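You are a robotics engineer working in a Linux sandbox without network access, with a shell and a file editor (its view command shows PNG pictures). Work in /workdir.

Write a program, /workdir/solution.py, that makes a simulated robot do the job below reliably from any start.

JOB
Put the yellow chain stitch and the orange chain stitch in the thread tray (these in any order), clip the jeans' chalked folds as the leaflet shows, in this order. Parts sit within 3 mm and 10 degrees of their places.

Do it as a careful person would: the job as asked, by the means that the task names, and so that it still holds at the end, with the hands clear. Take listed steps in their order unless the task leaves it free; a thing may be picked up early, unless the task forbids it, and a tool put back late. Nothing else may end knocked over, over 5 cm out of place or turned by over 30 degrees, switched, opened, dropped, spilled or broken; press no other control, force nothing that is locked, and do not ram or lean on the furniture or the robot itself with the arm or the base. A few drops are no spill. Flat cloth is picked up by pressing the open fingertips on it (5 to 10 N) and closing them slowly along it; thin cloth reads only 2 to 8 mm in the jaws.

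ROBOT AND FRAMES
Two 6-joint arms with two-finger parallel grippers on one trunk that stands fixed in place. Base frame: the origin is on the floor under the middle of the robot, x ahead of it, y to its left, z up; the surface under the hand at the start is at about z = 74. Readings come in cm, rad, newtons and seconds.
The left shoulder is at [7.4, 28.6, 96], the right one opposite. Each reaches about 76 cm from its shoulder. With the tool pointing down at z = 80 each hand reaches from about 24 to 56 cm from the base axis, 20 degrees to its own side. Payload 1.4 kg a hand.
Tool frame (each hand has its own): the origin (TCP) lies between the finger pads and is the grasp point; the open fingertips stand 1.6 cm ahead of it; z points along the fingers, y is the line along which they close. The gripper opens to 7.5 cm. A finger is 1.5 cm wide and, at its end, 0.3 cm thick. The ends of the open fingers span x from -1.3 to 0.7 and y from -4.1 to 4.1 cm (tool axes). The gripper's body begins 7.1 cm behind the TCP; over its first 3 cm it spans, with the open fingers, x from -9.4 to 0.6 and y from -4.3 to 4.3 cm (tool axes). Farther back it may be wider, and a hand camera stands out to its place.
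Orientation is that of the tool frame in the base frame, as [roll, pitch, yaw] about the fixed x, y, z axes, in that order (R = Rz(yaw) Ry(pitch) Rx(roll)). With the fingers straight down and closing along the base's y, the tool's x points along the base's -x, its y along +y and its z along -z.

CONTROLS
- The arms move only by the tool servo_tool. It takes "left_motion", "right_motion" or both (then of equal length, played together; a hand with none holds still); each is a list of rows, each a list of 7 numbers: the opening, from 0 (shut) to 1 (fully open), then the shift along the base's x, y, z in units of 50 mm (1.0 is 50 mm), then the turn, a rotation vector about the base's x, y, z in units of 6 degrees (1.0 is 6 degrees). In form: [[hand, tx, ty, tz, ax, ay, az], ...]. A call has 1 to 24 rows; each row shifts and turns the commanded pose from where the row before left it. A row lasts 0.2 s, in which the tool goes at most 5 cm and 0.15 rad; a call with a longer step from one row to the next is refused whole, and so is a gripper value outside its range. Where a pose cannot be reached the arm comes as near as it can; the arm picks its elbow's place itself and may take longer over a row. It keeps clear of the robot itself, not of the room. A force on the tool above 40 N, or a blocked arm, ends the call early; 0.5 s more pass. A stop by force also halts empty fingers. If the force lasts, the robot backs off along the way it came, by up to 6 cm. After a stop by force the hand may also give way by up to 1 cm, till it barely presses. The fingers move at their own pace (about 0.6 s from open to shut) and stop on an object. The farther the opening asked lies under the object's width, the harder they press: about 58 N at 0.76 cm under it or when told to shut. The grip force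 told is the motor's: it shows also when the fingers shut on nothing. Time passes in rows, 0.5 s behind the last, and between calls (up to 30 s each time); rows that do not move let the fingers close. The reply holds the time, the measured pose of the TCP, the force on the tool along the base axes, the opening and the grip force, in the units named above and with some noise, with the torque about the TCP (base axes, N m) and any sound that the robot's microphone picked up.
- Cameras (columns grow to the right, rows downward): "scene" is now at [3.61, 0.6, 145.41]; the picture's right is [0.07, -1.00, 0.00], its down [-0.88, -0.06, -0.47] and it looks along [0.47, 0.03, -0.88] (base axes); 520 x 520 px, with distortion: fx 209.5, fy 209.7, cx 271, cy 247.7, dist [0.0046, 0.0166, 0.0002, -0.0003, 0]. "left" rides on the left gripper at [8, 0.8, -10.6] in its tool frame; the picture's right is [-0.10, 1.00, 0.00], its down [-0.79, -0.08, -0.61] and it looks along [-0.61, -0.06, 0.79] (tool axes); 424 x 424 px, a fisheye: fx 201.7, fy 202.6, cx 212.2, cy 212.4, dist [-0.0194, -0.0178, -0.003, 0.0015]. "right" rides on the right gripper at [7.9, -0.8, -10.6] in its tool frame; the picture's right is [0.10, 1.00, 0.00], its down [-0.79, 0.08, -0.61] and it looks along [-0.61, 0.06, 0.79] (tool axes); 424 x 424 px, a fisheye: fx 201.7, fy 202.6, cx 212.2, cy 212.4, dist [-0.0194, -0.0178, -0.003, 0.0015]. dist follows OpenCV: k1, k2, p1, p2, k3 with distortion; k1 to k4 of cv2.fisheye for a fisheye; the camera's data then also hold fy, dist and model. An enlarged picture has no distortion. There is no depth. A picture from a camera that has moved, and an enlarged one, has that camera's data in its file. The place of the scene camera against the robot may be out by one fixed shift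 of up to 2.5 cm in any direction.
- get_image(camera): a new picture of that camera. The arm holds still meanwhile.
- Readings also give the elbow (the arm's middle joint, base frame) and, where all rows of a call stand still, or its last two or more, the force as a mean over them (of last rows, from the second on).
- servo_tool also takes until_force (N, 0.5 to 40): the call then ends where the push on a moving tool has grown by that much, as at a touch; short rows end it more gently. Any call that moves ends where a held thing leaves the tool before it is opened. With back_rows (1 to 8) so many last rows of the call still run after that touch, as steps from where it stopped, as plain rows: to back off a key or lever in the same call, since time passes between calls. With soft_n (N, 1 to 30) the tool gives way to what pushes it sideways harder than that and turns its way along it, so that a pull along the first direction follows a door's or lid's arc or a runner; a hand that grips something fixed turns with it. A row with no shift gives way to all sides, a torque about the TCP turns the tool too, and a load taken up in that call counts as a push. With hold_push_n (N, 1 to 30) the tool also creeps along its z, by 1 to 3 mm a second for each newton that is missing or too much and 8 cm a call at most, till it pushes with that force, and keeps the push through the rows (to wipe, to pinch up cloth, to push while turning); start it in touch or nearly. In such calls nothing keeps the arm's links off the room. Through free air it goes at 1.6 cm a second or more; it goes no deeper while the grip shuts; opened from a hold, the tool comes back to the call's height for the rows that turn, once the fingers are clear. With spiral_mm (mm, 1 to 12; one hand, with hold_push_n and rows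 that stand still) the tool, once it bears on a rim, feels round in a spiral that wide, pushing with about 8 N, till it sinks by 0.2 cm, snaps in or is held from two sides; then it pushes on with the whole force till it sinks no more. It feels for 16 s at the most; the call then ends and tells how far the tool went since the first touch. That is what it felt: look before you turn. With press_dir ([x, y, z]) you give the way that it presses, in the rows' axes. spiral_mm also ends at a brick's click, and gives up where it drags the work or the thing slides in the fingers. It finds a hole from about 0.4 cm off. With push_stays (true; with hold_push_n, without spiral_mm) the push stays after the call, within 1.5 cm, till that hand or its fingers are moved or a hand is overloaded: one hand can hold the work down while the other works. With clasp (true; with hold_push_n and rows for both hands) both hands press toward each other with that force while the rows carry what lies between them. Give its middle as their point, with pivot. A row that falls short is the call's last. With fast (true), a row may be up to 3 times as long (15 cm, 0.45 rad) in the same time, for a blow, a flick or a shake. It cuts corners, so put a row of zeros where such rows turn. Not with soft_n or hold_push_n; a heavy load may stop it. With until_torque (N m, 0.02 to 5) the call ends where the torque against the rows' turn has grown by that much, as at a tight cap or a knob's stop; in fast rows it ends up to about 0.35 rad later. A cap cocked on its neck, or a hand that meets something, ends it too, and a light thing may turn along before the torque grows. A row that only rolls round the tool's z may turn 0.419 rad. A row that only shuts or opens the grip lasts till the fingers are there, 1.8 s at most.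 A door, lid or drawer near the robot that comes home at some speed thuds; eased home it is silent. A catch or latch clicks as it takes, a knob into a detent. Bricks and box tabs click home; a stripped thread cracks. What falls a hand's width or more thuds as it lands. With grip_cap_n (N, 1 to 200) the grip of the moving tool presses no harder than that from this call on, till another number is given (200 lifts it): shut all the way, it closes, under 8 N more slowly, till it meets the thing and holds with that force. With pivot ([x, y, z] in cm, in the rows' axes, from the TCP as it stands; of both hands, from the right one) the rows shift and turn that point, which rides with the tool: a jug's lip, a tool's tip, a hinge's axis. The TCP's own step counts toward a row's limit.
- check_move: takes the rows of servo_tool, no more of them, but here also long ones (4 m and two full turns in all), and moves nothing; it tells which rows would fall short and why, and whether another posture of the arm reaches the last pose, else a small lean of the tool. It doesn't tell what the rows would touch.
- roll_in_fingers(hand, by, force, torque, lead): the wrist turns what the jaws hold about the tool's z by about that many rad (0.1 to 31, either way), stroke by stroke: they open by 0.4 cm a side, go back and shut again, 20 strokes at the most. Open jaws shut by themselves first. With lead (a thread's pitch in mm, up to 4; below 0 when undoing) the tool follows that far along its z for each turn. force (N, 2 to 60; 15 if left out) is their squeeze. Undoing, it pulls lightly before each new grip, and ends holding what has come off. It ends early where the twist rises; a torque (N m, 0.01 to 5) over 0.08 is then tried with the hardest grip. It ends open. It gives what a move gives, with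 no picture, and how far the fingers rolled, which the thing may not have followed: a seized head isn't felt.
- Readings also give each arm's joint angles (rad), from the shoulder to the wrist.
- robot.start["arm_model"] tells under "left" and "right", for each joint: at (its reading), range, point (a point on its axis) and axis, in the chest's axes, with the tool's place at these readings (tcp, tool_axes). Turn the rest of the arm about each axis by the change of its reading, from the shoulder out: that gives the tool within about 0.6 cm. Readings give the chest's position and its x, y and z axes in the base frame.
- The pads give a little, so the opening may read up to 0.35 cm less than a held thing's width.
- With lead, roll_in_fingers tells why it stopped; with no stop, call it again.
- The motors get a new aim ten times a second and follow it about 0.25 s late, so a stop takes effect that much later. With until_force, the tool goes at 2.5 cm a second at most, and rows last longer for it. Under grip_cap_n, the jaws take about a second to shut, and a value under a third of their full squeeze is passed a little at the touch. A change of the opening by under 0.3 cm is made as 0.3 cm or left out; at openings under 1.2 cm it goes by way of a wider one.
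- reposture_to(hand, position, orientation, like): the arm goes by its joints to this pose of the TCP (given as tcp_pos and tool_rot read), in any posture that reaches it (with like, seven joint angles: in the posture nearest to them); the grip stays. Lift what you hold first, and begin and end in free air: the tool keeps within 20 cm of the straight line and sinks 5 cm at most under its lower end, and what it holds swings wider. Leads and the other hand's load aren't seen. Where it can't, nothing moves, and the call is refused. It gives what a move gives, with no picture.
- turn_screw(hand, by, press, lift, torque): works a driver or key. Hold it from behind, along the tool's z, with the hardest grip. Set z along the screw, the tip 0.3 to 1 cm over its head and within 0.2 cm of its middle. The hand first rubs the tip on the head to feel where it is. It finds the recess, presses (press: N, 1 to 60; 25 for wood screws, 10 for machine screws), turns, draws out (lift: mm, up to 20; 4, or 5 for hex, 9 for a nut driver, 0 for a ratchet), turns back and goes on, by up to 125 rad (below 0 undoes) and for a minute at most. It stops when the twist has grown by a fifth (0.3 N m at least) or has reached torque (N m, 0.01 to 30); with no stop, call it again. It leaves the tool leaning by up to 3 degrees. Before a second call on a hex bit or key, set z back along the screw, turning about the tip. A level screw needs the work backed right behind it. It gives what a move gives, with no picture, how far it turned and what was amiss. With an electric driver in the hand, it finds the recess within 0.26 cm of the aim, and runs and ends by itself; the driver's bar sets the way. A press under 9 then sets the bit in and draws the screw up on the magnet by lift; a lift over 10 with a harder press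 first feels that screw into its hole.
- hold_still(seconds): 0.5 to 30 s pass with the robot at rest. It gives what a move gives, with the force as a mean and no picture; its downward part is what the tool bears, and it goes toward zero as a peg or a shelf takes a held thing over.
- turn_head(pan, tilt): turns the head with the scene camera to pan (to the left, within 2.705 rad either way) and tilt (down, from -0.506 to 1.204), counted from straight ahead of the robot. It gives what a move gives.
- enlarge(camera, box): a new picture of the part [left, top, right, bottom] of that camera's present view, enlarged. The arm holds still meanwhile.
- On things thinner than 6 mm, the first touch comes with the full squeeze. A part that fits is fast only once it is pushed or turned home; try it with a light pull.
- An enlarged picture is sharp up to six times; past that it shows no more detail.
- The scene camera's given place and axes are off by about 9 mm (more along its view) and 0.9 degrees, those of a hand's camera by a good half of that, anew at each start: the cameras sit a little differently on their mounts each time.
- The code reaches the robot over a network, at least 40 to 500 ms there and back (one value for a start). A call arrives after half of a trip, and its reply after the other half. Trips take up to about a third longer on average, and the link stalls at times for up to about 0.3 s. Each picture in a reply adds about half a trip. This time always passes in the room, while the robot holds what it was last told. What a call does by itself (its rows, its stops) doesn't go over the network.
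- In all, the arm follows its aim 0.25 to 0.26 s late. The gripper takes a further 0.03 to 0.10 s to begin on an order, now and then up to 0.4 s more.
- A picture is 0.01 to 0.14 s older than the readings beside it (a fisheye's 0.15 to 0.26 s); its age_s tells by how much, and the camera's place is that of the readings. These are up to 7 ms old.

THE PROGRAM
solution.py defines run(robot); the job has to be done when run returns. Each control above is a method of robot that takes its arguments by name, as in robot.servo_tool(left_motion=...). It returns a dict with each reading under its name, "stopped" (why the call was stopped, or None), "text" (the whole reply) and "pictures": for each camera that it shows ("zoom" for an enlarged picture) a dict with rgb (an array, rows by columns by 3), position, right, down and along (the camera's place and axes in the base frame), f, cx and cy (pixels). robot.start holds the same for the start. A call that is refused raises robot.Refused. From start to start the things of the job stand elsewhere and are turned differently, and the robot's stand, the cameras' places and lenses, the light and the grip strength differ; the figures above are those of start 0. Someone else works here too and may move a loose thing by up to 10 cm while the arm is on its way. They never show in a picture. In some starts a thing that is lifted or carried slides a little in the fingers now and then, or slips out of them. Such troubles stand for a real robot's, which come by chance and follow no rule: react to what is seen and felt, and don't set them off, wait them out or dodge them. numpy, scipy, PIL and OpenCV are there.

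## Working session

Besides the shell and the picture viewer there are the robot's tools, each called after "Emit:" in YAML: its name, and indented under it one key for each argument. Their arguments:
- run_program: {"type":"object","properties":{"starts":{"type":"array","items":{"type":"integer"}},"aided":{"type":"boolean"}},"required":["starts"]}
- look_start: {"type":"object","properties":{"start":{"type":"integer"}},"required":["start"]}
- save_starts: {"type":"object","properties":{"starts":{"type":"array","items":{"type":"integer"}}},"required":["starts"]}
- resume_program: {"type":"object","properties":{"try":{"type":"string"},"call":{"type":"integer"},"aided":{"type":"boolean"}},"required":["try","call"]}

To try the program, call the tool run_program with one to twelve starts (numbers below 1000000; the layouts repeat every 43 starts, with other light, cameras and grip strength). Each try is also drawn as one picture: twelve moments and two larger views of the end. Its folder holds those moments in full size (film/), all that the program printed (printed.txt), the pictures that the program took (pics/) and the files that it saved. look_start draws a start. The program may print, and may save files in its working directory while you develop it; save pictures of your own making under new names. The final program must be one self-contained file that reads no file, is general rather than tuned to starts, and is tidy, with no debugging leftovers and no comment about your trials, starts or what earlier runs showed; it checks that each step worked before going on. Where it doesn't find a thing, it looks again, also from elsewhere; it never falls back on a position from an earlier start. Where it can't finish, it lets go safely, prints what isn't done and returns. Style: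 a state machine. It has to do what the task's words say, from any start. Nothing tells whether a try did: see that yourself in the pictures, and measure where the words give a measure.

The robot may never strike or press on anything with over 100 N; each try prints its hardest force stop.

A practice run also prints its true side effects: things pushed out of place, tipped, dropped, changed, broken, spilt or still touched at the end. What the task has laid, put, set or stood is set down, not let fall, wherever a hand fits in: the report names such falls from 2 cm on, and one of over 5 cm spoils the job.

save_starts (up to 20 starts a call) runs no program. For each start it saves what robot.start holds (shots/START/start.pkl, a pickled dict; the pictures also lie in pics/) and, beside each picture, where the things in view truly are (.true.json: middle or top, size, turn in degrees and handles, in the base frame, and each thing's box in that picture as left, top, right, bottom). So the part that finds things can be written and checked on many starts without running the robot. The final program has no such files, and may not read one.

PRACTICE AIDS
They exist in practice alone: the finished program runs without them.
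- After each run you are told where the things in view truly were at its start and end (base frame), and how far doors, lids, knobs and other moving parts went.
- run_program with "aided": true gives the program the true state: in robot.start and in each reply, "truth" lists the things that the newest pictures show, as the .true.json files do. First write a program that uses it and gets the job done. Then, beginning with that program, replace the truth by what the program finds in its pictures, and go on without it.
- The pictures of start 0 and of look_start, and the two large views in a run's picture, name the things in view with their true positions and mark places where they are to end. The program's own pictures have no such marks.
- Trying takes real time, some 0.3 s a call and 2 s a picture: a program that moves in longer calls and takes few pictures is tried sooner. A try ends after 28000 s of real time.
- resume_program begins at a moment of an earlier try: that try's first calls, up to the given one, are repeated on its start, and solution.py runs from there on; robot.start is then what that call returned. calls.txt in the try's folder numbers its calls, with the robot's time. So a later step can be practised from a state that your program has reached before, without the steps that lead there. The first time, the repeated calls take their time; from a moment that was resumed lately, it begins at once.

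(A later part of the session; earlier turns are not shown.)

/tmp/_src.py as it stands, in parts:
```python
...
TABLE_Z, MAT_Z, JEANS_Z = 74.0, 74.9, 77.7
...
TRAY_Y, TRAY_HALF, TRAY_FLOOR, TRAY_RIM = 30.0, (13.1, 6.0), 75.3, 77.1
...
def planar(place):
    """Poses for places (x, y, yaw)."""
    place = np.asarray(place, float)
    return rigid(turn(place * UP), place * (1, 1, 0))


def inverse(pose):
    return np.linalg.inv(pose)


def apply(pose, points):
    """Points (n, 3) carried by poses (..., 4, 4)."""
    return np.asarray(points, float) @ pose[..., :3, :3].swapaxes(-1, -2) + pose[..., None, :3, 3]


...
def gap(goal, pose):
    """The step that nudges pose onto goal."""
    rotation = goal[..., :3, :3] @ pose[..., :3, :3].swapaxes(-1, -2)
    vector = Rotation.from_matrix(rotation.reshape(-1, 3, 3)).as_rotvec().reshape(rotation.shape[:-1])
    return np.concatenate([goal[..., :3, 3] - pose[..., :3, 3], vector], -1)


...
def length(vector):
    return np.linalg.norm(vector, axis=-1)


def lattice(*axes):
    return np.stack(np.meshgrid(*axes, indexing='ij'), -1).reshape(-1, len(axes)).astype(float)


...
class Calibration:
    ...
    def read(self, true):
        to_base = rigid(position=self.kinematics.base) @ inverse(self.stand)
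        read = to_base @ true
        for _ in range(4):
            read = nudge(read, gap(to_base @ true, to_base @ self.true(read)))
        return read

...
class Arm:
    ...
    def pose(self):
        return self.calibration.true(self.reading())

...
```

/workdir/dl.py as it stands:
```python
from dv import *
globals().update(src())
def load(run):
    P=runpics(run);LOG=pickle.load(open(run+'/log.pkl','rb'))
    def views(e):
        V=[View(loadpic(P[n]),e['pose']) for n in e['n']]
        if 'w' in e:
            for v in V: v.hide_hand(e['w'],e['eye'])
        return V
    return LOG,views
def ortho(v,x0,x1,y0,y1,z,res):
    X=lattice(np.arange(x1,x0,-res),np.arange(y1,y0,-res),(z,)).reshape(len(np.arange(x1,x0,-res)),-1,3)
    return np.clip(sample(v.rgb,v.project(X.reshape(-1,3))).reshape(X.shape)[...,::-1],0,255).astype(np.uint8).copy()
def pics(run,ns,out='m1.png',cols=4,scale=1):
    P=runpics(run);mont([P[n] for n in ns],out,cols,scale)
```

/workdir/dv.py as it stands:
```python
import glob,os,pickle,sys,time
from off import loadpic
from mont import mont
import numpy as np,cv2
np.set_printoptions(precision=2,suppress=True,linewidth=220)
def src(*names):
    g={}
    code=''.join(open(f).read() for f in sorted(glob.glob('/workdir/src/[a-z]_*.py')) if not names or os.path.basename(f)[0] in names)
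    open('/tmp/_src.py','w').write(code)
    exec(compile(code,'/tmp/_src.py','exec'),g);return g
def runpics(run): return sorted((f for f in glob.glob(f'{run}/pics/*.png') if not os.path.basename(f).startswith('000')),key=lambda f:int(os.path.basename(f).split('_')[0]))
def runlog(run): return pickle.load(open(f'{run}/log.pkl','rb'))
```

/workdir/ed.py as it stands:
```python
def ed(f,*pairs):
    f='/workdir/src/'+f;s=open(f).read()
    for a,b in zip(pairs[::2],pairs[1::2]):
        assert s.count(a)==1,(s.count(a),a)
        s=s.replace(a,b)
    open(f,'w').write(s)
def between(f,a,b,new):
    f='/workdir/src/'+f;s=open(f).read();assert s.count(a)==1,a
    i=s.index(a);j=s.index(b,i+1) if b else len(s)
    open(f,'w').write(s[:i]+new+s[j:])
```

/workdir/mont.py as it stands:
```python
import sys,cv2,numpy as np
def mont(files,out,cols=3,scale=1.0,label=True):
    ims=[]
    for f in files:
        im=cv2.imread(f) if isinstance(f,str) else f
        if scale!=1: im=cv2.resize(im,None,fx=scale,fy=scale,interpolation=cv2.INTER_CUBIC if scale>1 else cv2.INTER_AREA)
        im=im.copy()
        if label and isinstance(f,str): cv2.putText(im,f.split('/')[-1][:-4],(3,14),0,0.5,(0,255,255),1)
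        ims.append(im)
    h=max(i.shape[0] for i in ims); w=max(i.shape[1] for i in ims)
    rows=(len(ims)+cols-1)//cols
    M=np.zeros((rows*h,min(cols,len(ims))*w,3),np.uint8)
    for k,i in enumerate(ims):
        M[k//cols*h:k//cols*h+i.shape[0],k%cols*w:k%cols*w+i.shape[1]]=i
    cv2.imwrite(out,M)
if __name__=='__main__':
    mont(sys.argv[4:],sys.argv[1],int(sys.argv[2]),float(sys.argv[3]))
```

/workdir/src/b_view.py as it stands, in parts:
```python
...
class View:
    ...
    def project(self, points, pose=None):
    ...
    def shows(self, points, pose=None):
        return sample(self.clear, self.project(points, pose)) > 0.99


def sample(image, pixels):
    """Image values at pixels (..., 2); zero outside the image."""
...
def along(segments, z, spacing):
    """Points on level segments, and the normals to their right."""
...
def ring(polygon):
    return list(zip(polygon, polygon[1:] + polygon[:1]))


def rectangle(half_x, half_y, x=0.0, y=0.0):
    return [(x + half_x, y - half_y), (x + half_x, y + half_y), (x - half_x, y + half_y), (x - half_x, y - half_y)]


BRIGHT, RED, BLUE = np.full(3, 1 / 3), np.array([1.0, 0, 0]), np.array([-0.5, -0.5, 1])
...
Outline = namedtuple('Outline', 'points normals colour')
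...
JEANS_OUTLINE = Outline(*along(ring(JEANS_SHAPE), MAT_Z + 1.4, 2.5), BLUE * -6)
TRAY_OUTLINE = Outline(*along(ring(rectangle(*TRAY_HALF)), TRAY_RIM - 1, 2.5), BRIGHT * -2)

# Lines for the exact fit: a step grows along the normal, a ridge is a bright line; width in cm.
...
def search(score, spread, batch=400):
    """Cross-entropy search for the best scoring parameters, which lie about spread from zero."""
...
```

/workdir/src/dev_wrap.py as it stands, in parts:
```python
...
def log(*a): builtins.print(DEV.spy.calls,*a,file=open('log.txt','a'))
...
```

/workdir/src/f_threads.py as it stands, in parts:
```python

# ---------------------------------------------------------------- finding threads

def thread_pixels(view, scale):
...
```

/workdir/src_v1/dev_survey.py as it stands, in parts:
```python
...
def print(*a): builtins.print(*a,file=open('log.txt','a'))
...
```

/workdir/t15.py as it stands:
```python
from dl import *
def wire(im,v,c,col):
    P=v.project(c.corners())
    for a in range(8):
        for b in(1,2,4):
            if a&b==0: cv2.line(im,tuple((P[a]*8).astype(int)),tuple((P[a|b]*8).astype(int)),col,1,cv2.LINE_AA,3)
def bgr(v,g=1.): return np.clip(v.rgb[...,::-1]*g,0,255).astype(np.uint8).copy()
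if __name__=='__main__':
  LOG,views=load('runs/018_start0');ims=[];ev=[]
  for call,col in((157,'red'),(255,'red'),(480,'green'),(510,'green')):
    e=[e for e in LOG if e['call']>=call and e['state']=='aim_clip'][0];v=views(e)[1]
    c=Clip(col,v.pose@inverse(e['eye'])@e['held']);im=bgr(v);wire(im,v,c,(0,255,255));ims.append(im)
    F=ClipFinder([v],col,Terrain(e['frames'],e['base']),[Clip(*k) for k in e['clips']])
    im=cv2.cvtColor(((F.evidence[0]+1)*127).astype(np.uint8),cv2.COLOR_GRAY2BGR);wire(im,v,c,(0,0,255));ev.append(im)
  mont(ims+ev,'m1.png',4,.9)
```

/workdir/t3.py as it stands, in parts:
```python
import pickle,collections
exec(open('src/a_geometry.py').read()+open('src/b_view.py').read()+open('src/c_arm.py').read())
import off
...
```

View /workdir/runs/028_start86/film.png

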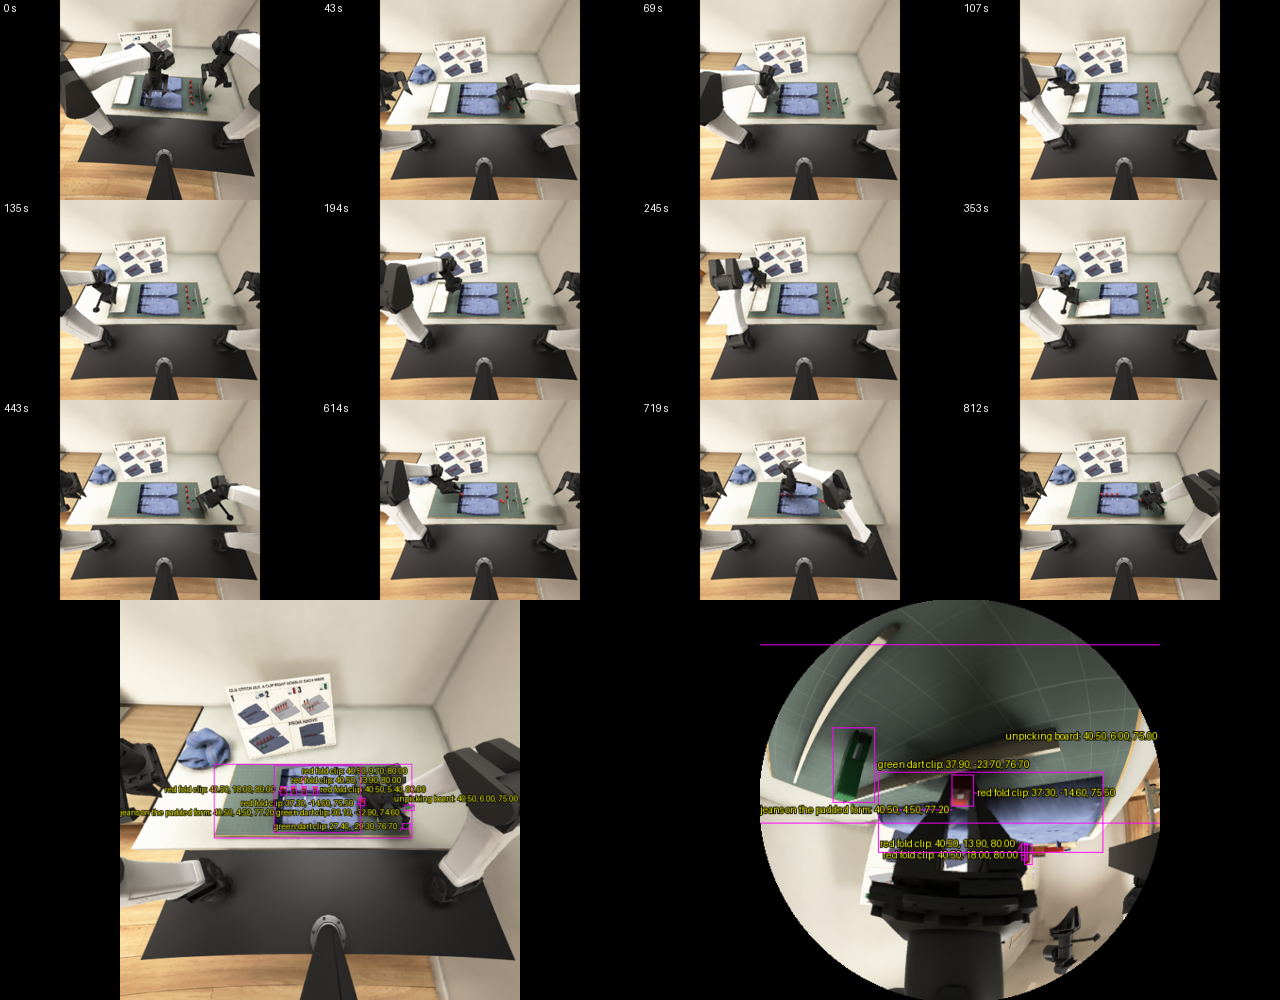

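```bash
cd /workdir && grep " look \|overview" runs/028_start93/log.txt | sed -n 1,18p | cut -c1-80; python - <<'E'
from dl import *
import re
def ns(run,calls):
    L=pickle.load(open(run+'/log.pkl','rb'));P=runpics(run)
    return [P[e['n'][k]] for c,k in calls for e in [min(L,key=lambda e:abs(e['call']-c))]]
mont(ns('runs/028_start93',[(5,2),(52,0),(88,0),(97,0)])+ns('runs/028_start86',[(5,2),(90,0),(99,0),(124,0)]),'m1.png',4,1)
E
```

```text
8   overview [2, 3, 4]
12   look right pics [5, 6] OK pred [ 0.39  0.02 -0.73  0.63 -1.34 -0.71] tries 
17   look right pics [8, 9] OK pred [-0.37  0.47  0.01 -0.05 -0.05  0.17] tries 
23   look right pics [11, 12] OK pred [-0.03  0.01  0.01  0.09 -0.23  0.08] trie
27   look right pics [13, 14] OK pred [-0.09 -0.21  0.03 -0.14 -0.09 -0.14] trie
32   look left pics [15, 16] OK pred [ 0.66  0.77  0.72 -0.45  4.17  0.09] tries
37   look left pics [18, 19] OK pred [0.39 0.17 0.05 0.35 0.32 0.04] tries 1
43   look left pics [21, 22] OK pred [-0.06 -0.04 -0.12  0.28 -0.11 -0.14] tries
47   look left pics [23, 24] OK pred [ 0.04  0.14 -0.18  0.29 -0.04 -0.2 ] tries
52   look left pics [25, 26, 27] OK pred [-0.01 -0.14  0.   -0.08  0.07 -0.19] t
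56   look left pics [28, 29] OK pred [ 0.13  0.01 -0.01  0.02  0.08 -0.11] tries
66   look left pics [30] OK pred [-0.18 -0.12 -0.01 -0.27  0.13 -0.16] tries 1
75   look left pics [31, 32, 33] OK pred [-0.    0.07 -0.03 -0.06 -0.01  0.14] t
79   look left pics [34, 35] OK pred [ 0.06 -0.01  0.07 -0.05  0.05 -0.19] tries
88   look left pics [36] OK pred [-0.1   0.01 -0.01 -0.04  0.15 -0.02] tries 1
97   look left pics [37, 38, 39] OK pred [ 0.02  0.01 -0.04  0.1  -0.04  0.14] t
101   look left pics [40, 41] OK pred [-0.07  0.04 -0.06  0.08  0.04 -0.03] trie
115   look left pics [42] FAILED pred [0. 0. 0. 0. 0. 0.] tries 7
```

View /workdir/m1.png

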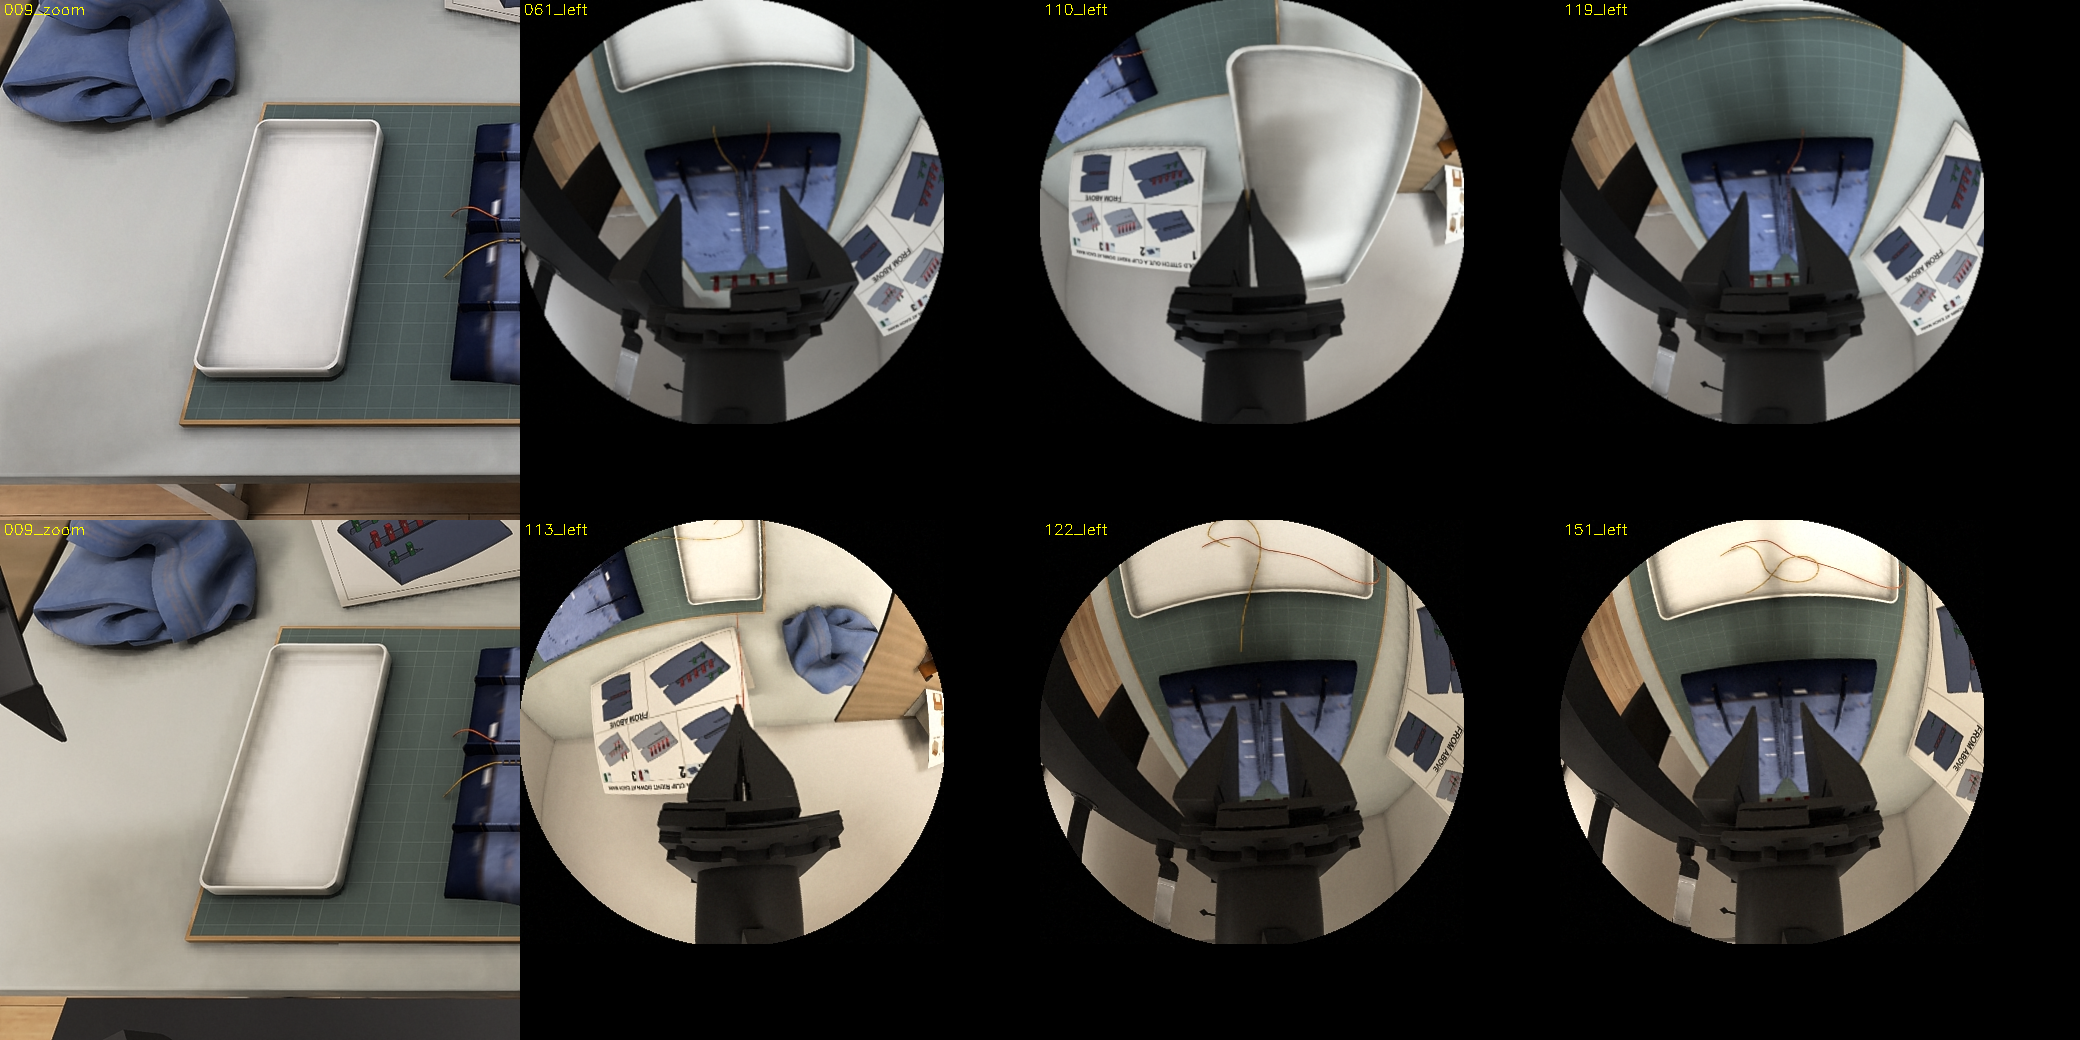

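```bash
cd /workdir && for d in runs/02[4-7]_start*; do grep " strands" $d/log.txt | tail -3 | sed -E 's/\[[^]]*\]\.\.\[[^]]*\]//g; s/^[0-9]+ +strands//' | tr '\n' '|'; echo; done | column -c 230 | cut -c1-230; for s in 87 89 90 91; do echo "=== $s"; grep -v " look \|overview" runs/028_start$s/log.txt | awk '/find_clips/{exit} {print}' | grep "strands\|grip 0\|DROP\|tray" | cut -c1-150 | head -24; done
```

```text
=== 87
9   tray [ 0. 30.  0.]
55   strands n62 out62 [-3.4 11.3 75.2]..[-1.  16.5 78.4] n56 out56 [ 1.  11.3 75.2]..[ 3.4 16.5 78.4]
62   grip 0 -> 0.0 [-3.06 16.34 77.11] h-87 t30
63   DROP thread at [-2.09 24.43 80.67]
81   strands n140 out140 [-2.8 11.3 75. ]..[ 1.2 23.5 78.4] n54 out54 [ 1.  11.3 75.2]..[ 3.4 16.5 78.4]
92   grip 0 -> 0.0 [ 0.74 23.09 76.59] h-79 t8
94   FAKE tray [-6.89 30.15  0.  ]
98   tray [ 0.1  30.31  1.53]
99   DROP thread at [  1.31  30.16 102.24]
116   strands n83 out0 [-0.4 25.2 75.4]..[ 5.4 29.2 76.7] n53 out53 [ 1.  11.3 75.2]..[ 3.4 16.5 78.4]
125   grip 0 -> 0.0 [ 3.54 16.32 77.23] h-99 t38
141   strands n29 out0 [-0.9 28.2 75.4]..[ 0.9 29.9 75.4] n83 out0 [-0.4 25.2 75.4]..[ 5.4 29.2 76.7]
146   strands n295 out0 [-7.7 25.4 75.4]..[ 9.7 33.  76.6]
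152   strands n271 out0 [-7.7 25.3 75.4]..[ 8.9 32.6 76.7]
=== 89
8   tray [ 0. 30.  0.]
53   strands n61 out61 [-3.4 11.3 75.2]..[-1.  16.5 78.4] n58 out58 [ 1.  11.3 75.2]..[ 3.4 16.5 78.4]
60   grip 0 -> 0.0 [ 3.05 16.22 77.17] h-95 t30
61   DROP thread at [ 1.96 23.67 80.13]
77   strands n61 out61 [-3.4 11.3 75.2]..[-1.  16.5 78.4] n118 out118 [ 1.1 11.3 75. ]..[ 5.9 23.9 78.4]
84   grip 0 -> 0.0 [ 5.3  23.19 76.59] h-81 t-0
86   FAKE tray [-2.28 30.22  0.  ]
90   tray [-2.28 30.22  2.88]
99   strands n32 out0 [-12.3  26.1  75.4]..[-11.   30.6  75.4] n58 out58 [-3.2 11.3 75.2]..[-1.  16.5 78.4]
106   grip 0 -> 0.0 [-3.16 16.26 77.08] h-87 t30
109   DROP thread at [ 1.35 34.87 93.83]
125   strands n30 out0 [-12.3  26.1  75.4]..[-11.1  30.5  75.4] n55 out24 [ 1.8 21.8 75. ]..[ 3.1 29.4 77.1]
132   grip 0 -> 0.0 [ 2.22 24.35 78.69] h-108 t-1
138   tray [ 0.97 30.71  2.08]
151   strands n26 out0 [-10.9  26.2  75.4]..[-10.1  30.4  76.3] n58 out23 [ 0.8 22.8 75. ]..[ 4.9 29.4 77.1]
160   grip 0 -> 0.0 [ 1.57 23.6  77.19] h61 t8
175   strands n25 out0 [-10.9  26.3  75.4]..[-10.1  30.5  76.3] n53 out0 [-3.3 27.1 75.4]..[ 2.7 29.9 75.4]
180   strands n311 out0 [-10.9  26.3  75.4]..[10.  35.3 76.1]
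186   strands n307 out0 [-10.9  26.3  75.4]..[10.  35.2 76.3]
=== 90
8   tray [ 0. 30.  0.]
52   strands n57 out57 [-3.2 11.3 75.2]..[-1.  16.5 78.4] n54 out54 [ 1.  11.3 75.2]..[ 3.3 16.5 78.4]
62   grip 0 -> 0.0 [ 3.01 16.28 76.89] h-96 t38
63   DROP thread at [ 1.84 25.96 80.13]
79   strands n58 out58 [-3.4 11.3 75.2]..[-1.  16.5 78.4] n115 out115 [ 1.  11.3 75. ]..[ 1.9 23.9 78.4]
87   grip 0 -> 0.0 [ 1.35 23.42 76.67] h-91 t15
89   FAKE tray [ 5.84 31.96  0.  ]
93   tray [ 5.84 31.96  6.23]
102   tray [ 0.24 31.62  0.31]
102   strands n59 out59 [-3.4 11.3 75.2]..[-1.  16.5 78.4]
111   grip 0 -> 0.0 [-3.1  16.22 77.09] h-90 t30
114   DROP thread at [ 4.75 33.85 99.52]
134   strands n27 out0 [ 1.6 27.9 75.4]..[ 4.7 29.8 75.4]
140   strands n259 out16 [-3.  27.8 75. ]..[15.6 36.3 77.1]
151   strands n27 out0 [ 1.6 27.9 75.4]..[ 4.7 29.7 75.4]
156   strands n263 out16 [-3.  27.9 75. ]..[15.6 36.3 77.1]
167   strands n27 out0 [ 1.7 27.9 75.4]..[ 4.8 29.7 75.4]
172   strands n257 out17 [-3.  27.9 75. ]..[15.7 36.3 77.1]
183   strands n32 out0 [ 1.6 27.9 75.4]..[ 4.9 29.7 75.4]
189   strands n262 out16 [-3.  27.9 75. ]..[15.7 36.3 77.1]
198   strands n29 out0 [ 1.7 27.9 75.4]..[ 4.9 29.7 75.4]
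203   strands n258 out17 [-3.  27.9 75. ]..[15.7 36.3 77.1]
215   strands n28 out0 [ 1.7 27.9 75.4]..[ 4.8 29.7 75.4]
220   strands n261 out15 [-3.  27.9 75. ]..[15.7 36.3 77.1]
=== 91
9   tray [ 0. 30.  0.]
54   strands n64 out64 [-3.4 11.3 75.2]..[-1.  16.5 78.4] n60 out60 [ 1.  11.3 75.2]..[ 3.3 16.5 78.4]
63   grip 0 -> 0.0 [-3.05 16.16 77.31] h-85 t31
65   DROP thread at [-0.47 34.29 80.6 ]
83   strands n195 out133 [-2.2 10.  75. ]..[ 9.9 28.7 78.4] n59 out59 [ 1.  11.3 75.2]..[ 3.4 16.5 78.4]
90   grip 0 -> 0.0 [ 8.43 28.86 76.99] h-130 t-0
91   FAKE tray [ 0.72 35.86  0.  ]
96   tray [ 1.21 29.02  0.25]
109   strands n133 out81 [-4.1 15.3 75. ]..[ 0.2 30.2 77.8] n57 out57 [ 0.9 11.3 75.2]..[ 3.4 16.5 78.4] n32 out32 [ 2.8 11.1 77.8]..[ 3.9 13.9 77.8]
116   grip 0 -> 0.0 [ 3.12 16.33 76.75] h-94 t30
119   DROP thread at [ 0.7  38.1  87.42]
135   strands n32 out0 [-3.7 27.7 75.4]..[ 0.2 30.  75.4] n204 out125 [ 0.6 10.1 75. ]..[ 6.4 29.6 78.4] n40 out40 [ 2.7 11.1 77.8]..[ 4.5 14.  77.8]
143   grip 0 -> 0.0 [ 2.02 28.27 77.11] h-83 t-0
157   strands n191 out0 [-9.7 26.  75.4]..[ 7.2 30.2 75.4]
163   strands n297 out0 [-9.7 26.1 75.4]..[ 7.7 32.5 75.4]
169   strands n246 out0 [-9.8 26.  75.4]..[ 7.4 32.1 75.4]bash: column: command not found
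```

```bash
cd /workdir && python - <<'E'
import glob,re,numpy as np
R=[];X=[]
for d in sorted(glob.glob('runs/02[3-7]_start*')):
    S=[l for l in open(d+'/log.txt') if ' strands' in l][-2:]
    R.append([sum(map(int,re.findall(r' n(\d+)',l))) for l in S])
    P=np.array([x.split() for l in S for x in re.findall(r'\[(.*?)\]',l)],float);X.append(np.r_[P.min(0)[:2],P.max(0)[:2]])
R=np.array(R);print(np.sort(R.max(1)),np.sort(R.min(1)));X=np.array(X);print(np.sort(X,0)[[0,1,2,-3,-2,-1]])
E
cat t31.py | head -20; cat dv.py
```

```text
[183 260 261 263 270 273 275 276 278 280 282 288 290 292 296 297 298 298
 303 303 303 304 305 305 305 305 306 308 309 310 312 313 313 313 315 315
 316 319 322 326] [108 125 134 156 170 174 178 183 188 195 208 215 216 241 246 246 259 263
 267 268 276 278 283 284 292 292 292 293 294 295 296 297 297 297 300 301
 308 309 316 318]
[[-11.7  24.6   9.2  33.2]
 [-11.2  24.6   9.2  33.2]
 [-11.2  24.6   9.4  33.6]
 [ -8.9  28.9  11.9  35.3]
 [ -8.7  29.   11.9  35.3]
 [ -8.5  29.5  11.9  35.5]]
from t15 import *
import sys
# tint statistic inside/outside true clips for zoom views
def feats(v):
    rgb=cv2.GaussianBlur(v.rgb,(0,0),.9);return rgb
P={'red':[],'green':[],'bg':[]}
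for run in sys.argv[1:]:
    LOG,views=load(run)
    for e in LOG:
        if e['state'] not in('inspect_clips','reach_clip','check_clip','find_clips') or not e.get('good',True) or 'bodies' in e: continue
        for v in views(e)[1:] if 'w' in e else views(e)[:2]:
            rgb=feats(v);bg=np.ones(rgb.shape[:2],np.float32)
            for t in e['truth']:
                if 'clip' not in t['name']: continue
                col='red' if 'red' in t['name'] else 'green'
                c=Clip(col,rigid(turn(UP*np.radians(t['yaw'])),np.array(t['centre'])-e['B']))
                if length(c.position-v.pose[:3,3])>90 or apply(inverse(v.pose),[c.position])[0,2]<3: continue
                v.paint(bg,c.position+corners((2.6,2.6,2.6)),0)
                if t['tilt']>5: continue
                m=np.zeros_like(bg);v.paint(m,apply(c.pose,corners((*(c.size[:2]/2-.2),.0))+(0,0,c.size[2]/2)),1)
import glob,os,pickle,sys,time
from off import loadpic
from mont import mont
import numpy as np,cv2
np.set_printoptions(precision=2,suppress=True,linewidth=220)
def src(*names):
    g={}
    code=''.join(open(f).read() for f in sorted(glob.glob('/workdir/src/[a-z]_*.py')) if not names or os.path.basename(f)[0] in names)
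    open('/tmp/_src.py','w').write(code)
    exec(compile(code,'/tmp/_src.py','exec'),g);return g
def runpics(run): return sorted((f for f in glob.glob(f'{run}/pics/*.png') if not os.path.basename(f).startswith('000')),key=lambda f:int(os.path.basename(f).split('_')[0]))
def runlog(run): return pickle.load(open(f'{run}/log.pkl','rb'))
```

```bash
cd /workdir && python - <<'E'
from ed import *
ed('b_view.py',"""TRAY_OUTLINE = Outline(*along(ring(rectangle(*TRAY_HALF)), TRAY_RIM - 1, 2.5), BRIGHT * -2)
""","")
ed('f_threads.py',"# ---------------------------------------------------------------- finding threads\n",'''# ---------------------------------------------------------------- finding the tray and the threads

def beyond_rim(points, tray):
    """How far points lie outside the tray, seen from above; negative within it."""
    return (np.abs(apply(inverse(tray), points)[..., :2]) - TRAY_HALF).max(-1)


def fit_tray(views, tray):
    """The tray's pose at which it covers most of what looks white on the green mat; tray itself if it still does."""
    spots = lattice(np.linspace(-16, 16, 49), np.linspace(16.5, 36, 30), (MAT_Z,))
    rays, whiteness = [], []
    for view in views:
        seen, camera = spots[view.shows(spots)], view.pose[:3, 3]
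        level = sample(view.log, view.project(seen)).min(1)
        dark, bright = np.percentile(level, (5, 97)) if len(seen) > 100 else (0, 0)
        if bright - dark > 0.5:
            whiteness.append(np.tanh(6 * (level - dark) / (bright - dark) - 2.7))
            rays.append(seen + (camera - seen) * np.array([0.3, TRAY_RIM - MAT_Z])[:, None, None] / (camera[2] - MAT_Z))
    if not rays:
        return tray

    def covered(places):
        outside = np.minimum(*(beyond_rim(points, tray @ planar(places)) for points in np.concatenate(rays, 1)))
        return np.clip(0.5 - outside, 0, 1) @ np.concatenate(whiteness)

    place = search(covered, np.array([5, 5, 0.25]), 200)
    return tray @ planar(place) if covered(place) > covered(np.zeros(3)) + 25 else tray

''')
E
cat > t40.py <<'E'
from dl import *
import sys,collections
rng=np.random.default_rng(1);T0=planar((0,30,0));R=collections.defaultdict(list)
for run in sys.argv[1:]:
    LOG,views=load(run);n=0
    for e in LOG:
        if 'bodies' in e: continue
        if 'w' in e and e['state'] in('find_thread','lift_thread'): V=views(e)[:1];key=e['state']+str(n%8 if 0 else '')
        elif 'w' not in e and e['state']=='find_clips': V=views(e)[2:];key='scene'
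        else: continue
        t0=time.process_time();same=fit_tray(V,T0);dt=time.process_time()-t0
        fake=T0@planar(rng.uniform(-1,1,3)*(7,7,.3));got=fit_tray(V,fake)
        err=(gap(got,T0)*[1,1,1,1,1,57.3])[[0,1,5]]
        R[key].append(np.r_[same is not T0,np.abs(err),dt])
        if same is not T0 or length(err*(1,1,.23))>1.0: print(run,e['call'],key,'same',same is T0,(gap(same,T0)*[1,1,1,1,1,57.3])[[0,1,5]],'fake',(gap(fake,T0)*[1,1,1,1,1,57.3])[[0,1,5]],'->',err)
for k,r in R.items(): print(k,len(r),'mean',np.mean(r,0),'median',np.median(r,0),'max',np.max(r,0))
E
time python t40.py runs/026_start* runs/024_start1[2-5] | tail -50
```

```text
runs/026_start12 105 find_thread same True [0. 0. 0.] fake [-0.65 -5.12 -3.33] -> [ 0.06  0.87 -2.87]
runs/026_start12 115 scene same False [ 0.11  0.83 -0.37] fake [-3.07 -0.21 16.53] -> [ 0.09  0.79 -0.31]
runs/026_start12 247 scene same False [ 0.1   0.82 -0.33] fake [6.46 3.15 1.42] -> [ 0.1   0.82 -0.46]
runs/026_start55 111 find_thread same True [0. 0. 0.] fake [ 1.3  -3.36 11.69] -> [ 0.09  1.34 -1.77]
runs/026_start55 121 scene same False [ 0.25  0.63 -0.51] fake [-4.93  4.47  6.3 ] -> [ 0.23  0.66 -0.63]
runs/026_start56 106 find_thread same False [ 0.08  1.42 -0.71] fake [-3.99  1.95 10.49] -> [ 0.09  1.41 -0.96]
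runs/026_start57 116 find_thread same True [0. 0. 0.] fake [ 2.68 -4.5  -3.57] -> [ 0.07  1.17 -0.83]
runs/026_start59 107 find_thread same True [0. 0. 0.] fake [  2.65   0.   -14.54] -> [ 0.11  1.05 -2.93]
runs/026_start59 117 scene same False [ 0.4   0.7  -0.26] fake [ 0.08  3.99 -7.05] -> [ 0.38  0.7  -0.38]
runs/026_start98 111 scene same False [ 0.17  0.72 -0.27] fake [ -1.92   3.65 -16.28] -> [ 0.15  0.72 -0.48]
runs/024_start12 105 find_thread same True [0. 0. 0.] fake [-5.95  6.48  1.38] -> [ 0.09  0.92 -2.6 ]
runs/024_start12 115 scene same False [ 0.09  0.82 -0.46] fake [-6.53 -4.38  6.01] -> [ 0.1   0.83 -0.19]
runs/024_start14 105 find_thread same True [0. 0. 0.] fake [  5.38  -2.57 -16.45] -> [ 0.09  1.05 -3.55]
runs/024_start15 106 find_thread same True [0. 0. 0.] fake [ 4.3   4.02 14.28] -> [-0.01  1.34 -0.17]
find_thread 60 mean [0.02 0.08 0.23 0.52 0.36] median [0.   0.07 0.07 0.26 0.35] max [1.   0.24 1.41 3.55 0.49]
lift_thread 25 mean [0.   0.18 0.39 0.58 0.27] median [0.   0.18 0.41 0.41 0.29] max [0.   0.4  0.65 3.32 0.39]
scene 13 mean [0.46 0.26 0.51 0.41 0.42] median [0.   0.26 0.45 0.38 0.42] max [1.   0.52 0.83 0.75 0.5 ]
real	0m52.474s
user	1m10.545s
sys	0m0.506s
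```

```bash
cd /workdir && cat > t41.py <<'E'
from dl import *
out=[]
for run,call in(('runs/026_start12',115),('runs/026_start56',106),('runs/026_start55',111),('runs/026_start59',117)):
    LOG,views=load(run);e=[e for e in LOG if e['call']==call][0];v=views(e)[0 if 'w' in e else 2]
    s=1.6;im=cv2.resize(v.picture['rgb'][...,::-1],None,fx=s,fy=s,interpolation=cv2.INTER_CUBIC)
    for z,c in((TRAY_RIM,(0,0,255)),(MAT_Z+.3,(255,0,0))):
        for p in v.project(along(ring(rectangle(*TRAY_HALF,0,30)),z,1)[0]): cv2.circle(im,tuple(np.round((p+.5)*s-.5).astype(int)),1,c,-1)
    out.append(im[:670,:670])
cv2.imwrite('m1.png',np.vstack([np.hstack(out[:2]),np.hstack(out[2:])]))
E
python t41.py
```

```text
(no output)
```

View /workdir/m1.png

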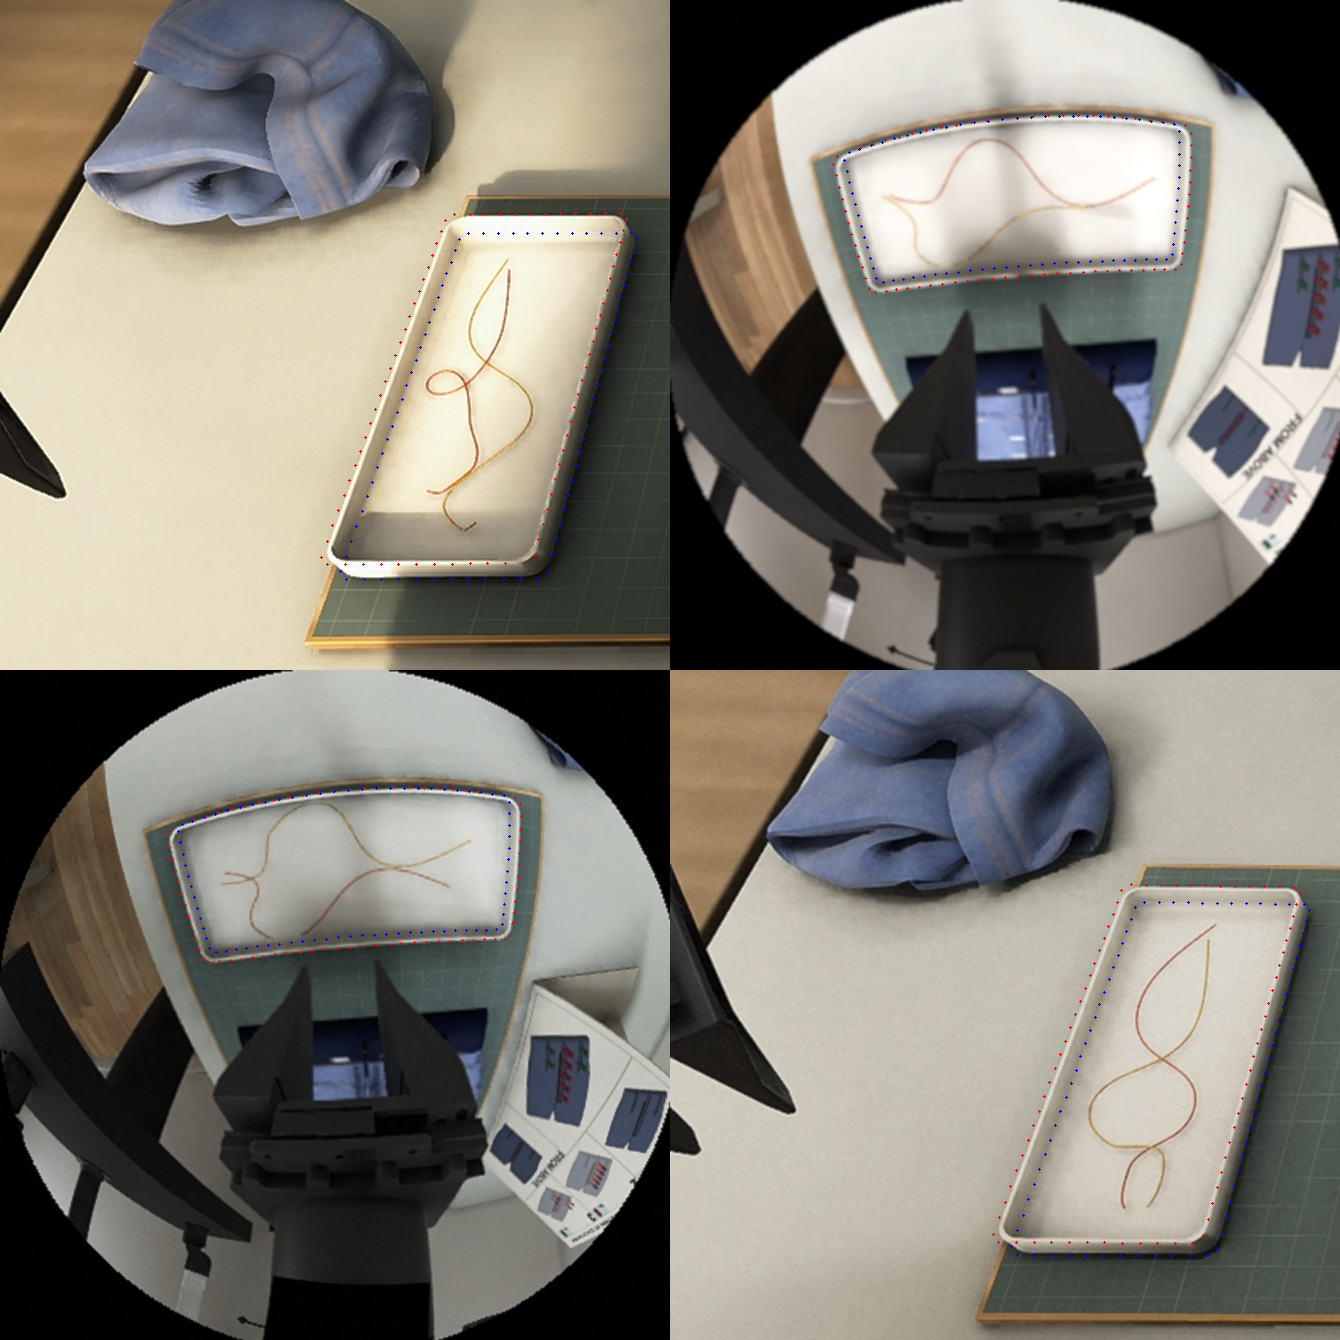

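```bash
cd /workdir && for v in "(1,-1,0) 0.08 0.5" "(4,-3,0) 0.6 0.5" "(4,-3,0) 0.6 1.2" "(6,-5,0) 0.8 1.0"; do set -- $v; python - "$1" $2 $3 <<'E' &
import sys,re
s=open('t40.py').read()
pre='''from dl import *
import inspect
code=open('src/f_threads.py').read()
code=code.replace("sample(view.log, view.project(seen)).min(1)","sample(view.log, view.project(seen)) @ %s").replace("dark > 0.5","dark > %s").replace("[0.3, TRAY","[%s, TRAY").replace("- 2.7","- 3")
exec(code)
'''%tuple(sys.argv[1:4])
import glob,io,contextlib
tag=sys.argv[1:4];sys.argv=['x']+glob.glob('runs/026_start*')+glob.glob('runs/024_start1[2-5]')
b=io.StringIO()
with contextlib.redirect_stdout(b): exec(pre+s.replace('from dl import *',''))
print(tag,'\n'+'\n'.join(b.getvalue().split('\n')[-4:]))
E
done; wait
```

```text
['(4,-3,0)', '0.6', '1.2'] 
find_thread 60 mean [0.   0.04 0.11 0.14 0.32] median [0.   0.04 0.08 0.1  0.3 ] max [0.   0.1  0.37 0.63 0.42]
lift_thread 25 mean [0.   0.13 0.21 0.31 0.23] median [0.   0.12 0.22 0.15 0.23] max [0.   0.3  0.29 1.11 0.32]
scene 13 mean [0.   0.11 0.11 0.18 0.38] median [0.   0.06 0.06 0.22 0.38] max [0.   0.28 0.26 0.44 0.45]

['(4,-3,0)', '0.6', '0.5'] 
find_thread 60 mean [0.   0.04 0.11 0.14 0.32] median [0.   0.04 0.08 0.1  0.3 ] max [0.   0.1  0.36 0.63 0.44]
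lift_thread 25 mean [0.   0.13 0.21 0.31 0.23] median [0.   0.12 0.22 0.15 0.24] max [0.   0.28 0.29 1.11 0.33]
scene 13 mean [0.   0.14 0.36 0.37 0.38] median [0.   0.14 0.23 0.37 0.39] max [0.   0.32 0.6  0.63 0.44]

['(6,-5,0)', '0.8', '1.0'] 
find_thread 60 mean [0.   0.04 0.12 0.13 0.32] median [0.   0.03 0.08 0.1  0.31] max [0.   0.1  0.35 0.33 0.45]
lift_thread 25 mean [0.   0.11 0.18 0.28 0.23] median [0.   0.12 0.2  0.18 0.24] max [0.   0.29 0.25 0.99 0.33]
scene 13 mean [0.   0.1  0.12 0.2  0.38] median [0.   0.06 0.06 0.2  0.38] max [0.   0.22 0.31 0.43 0.44]

['(1,-1,0)', '0.08', '0.5'] 
find_thread 60 mean [0.   0.04 0.12 0.15 0.32] median [0.   0.03 0.11 0.12 0.31] max [0.   0.14 0.25 0.51 0.44]
lift_thread 25 mean [0.   0.09 0.09 0.23 0.23] median [0.   0.09 0.06 0.22 0.24] max [0.   0.2  0.2  0.67 0.33]
scene 13 mean [0.   0.12 0.11 0.18 0.37] median [0.   0.09 0.1  0.12 0.37] max [0.   0.32 0.25 0.42 0.46]
```

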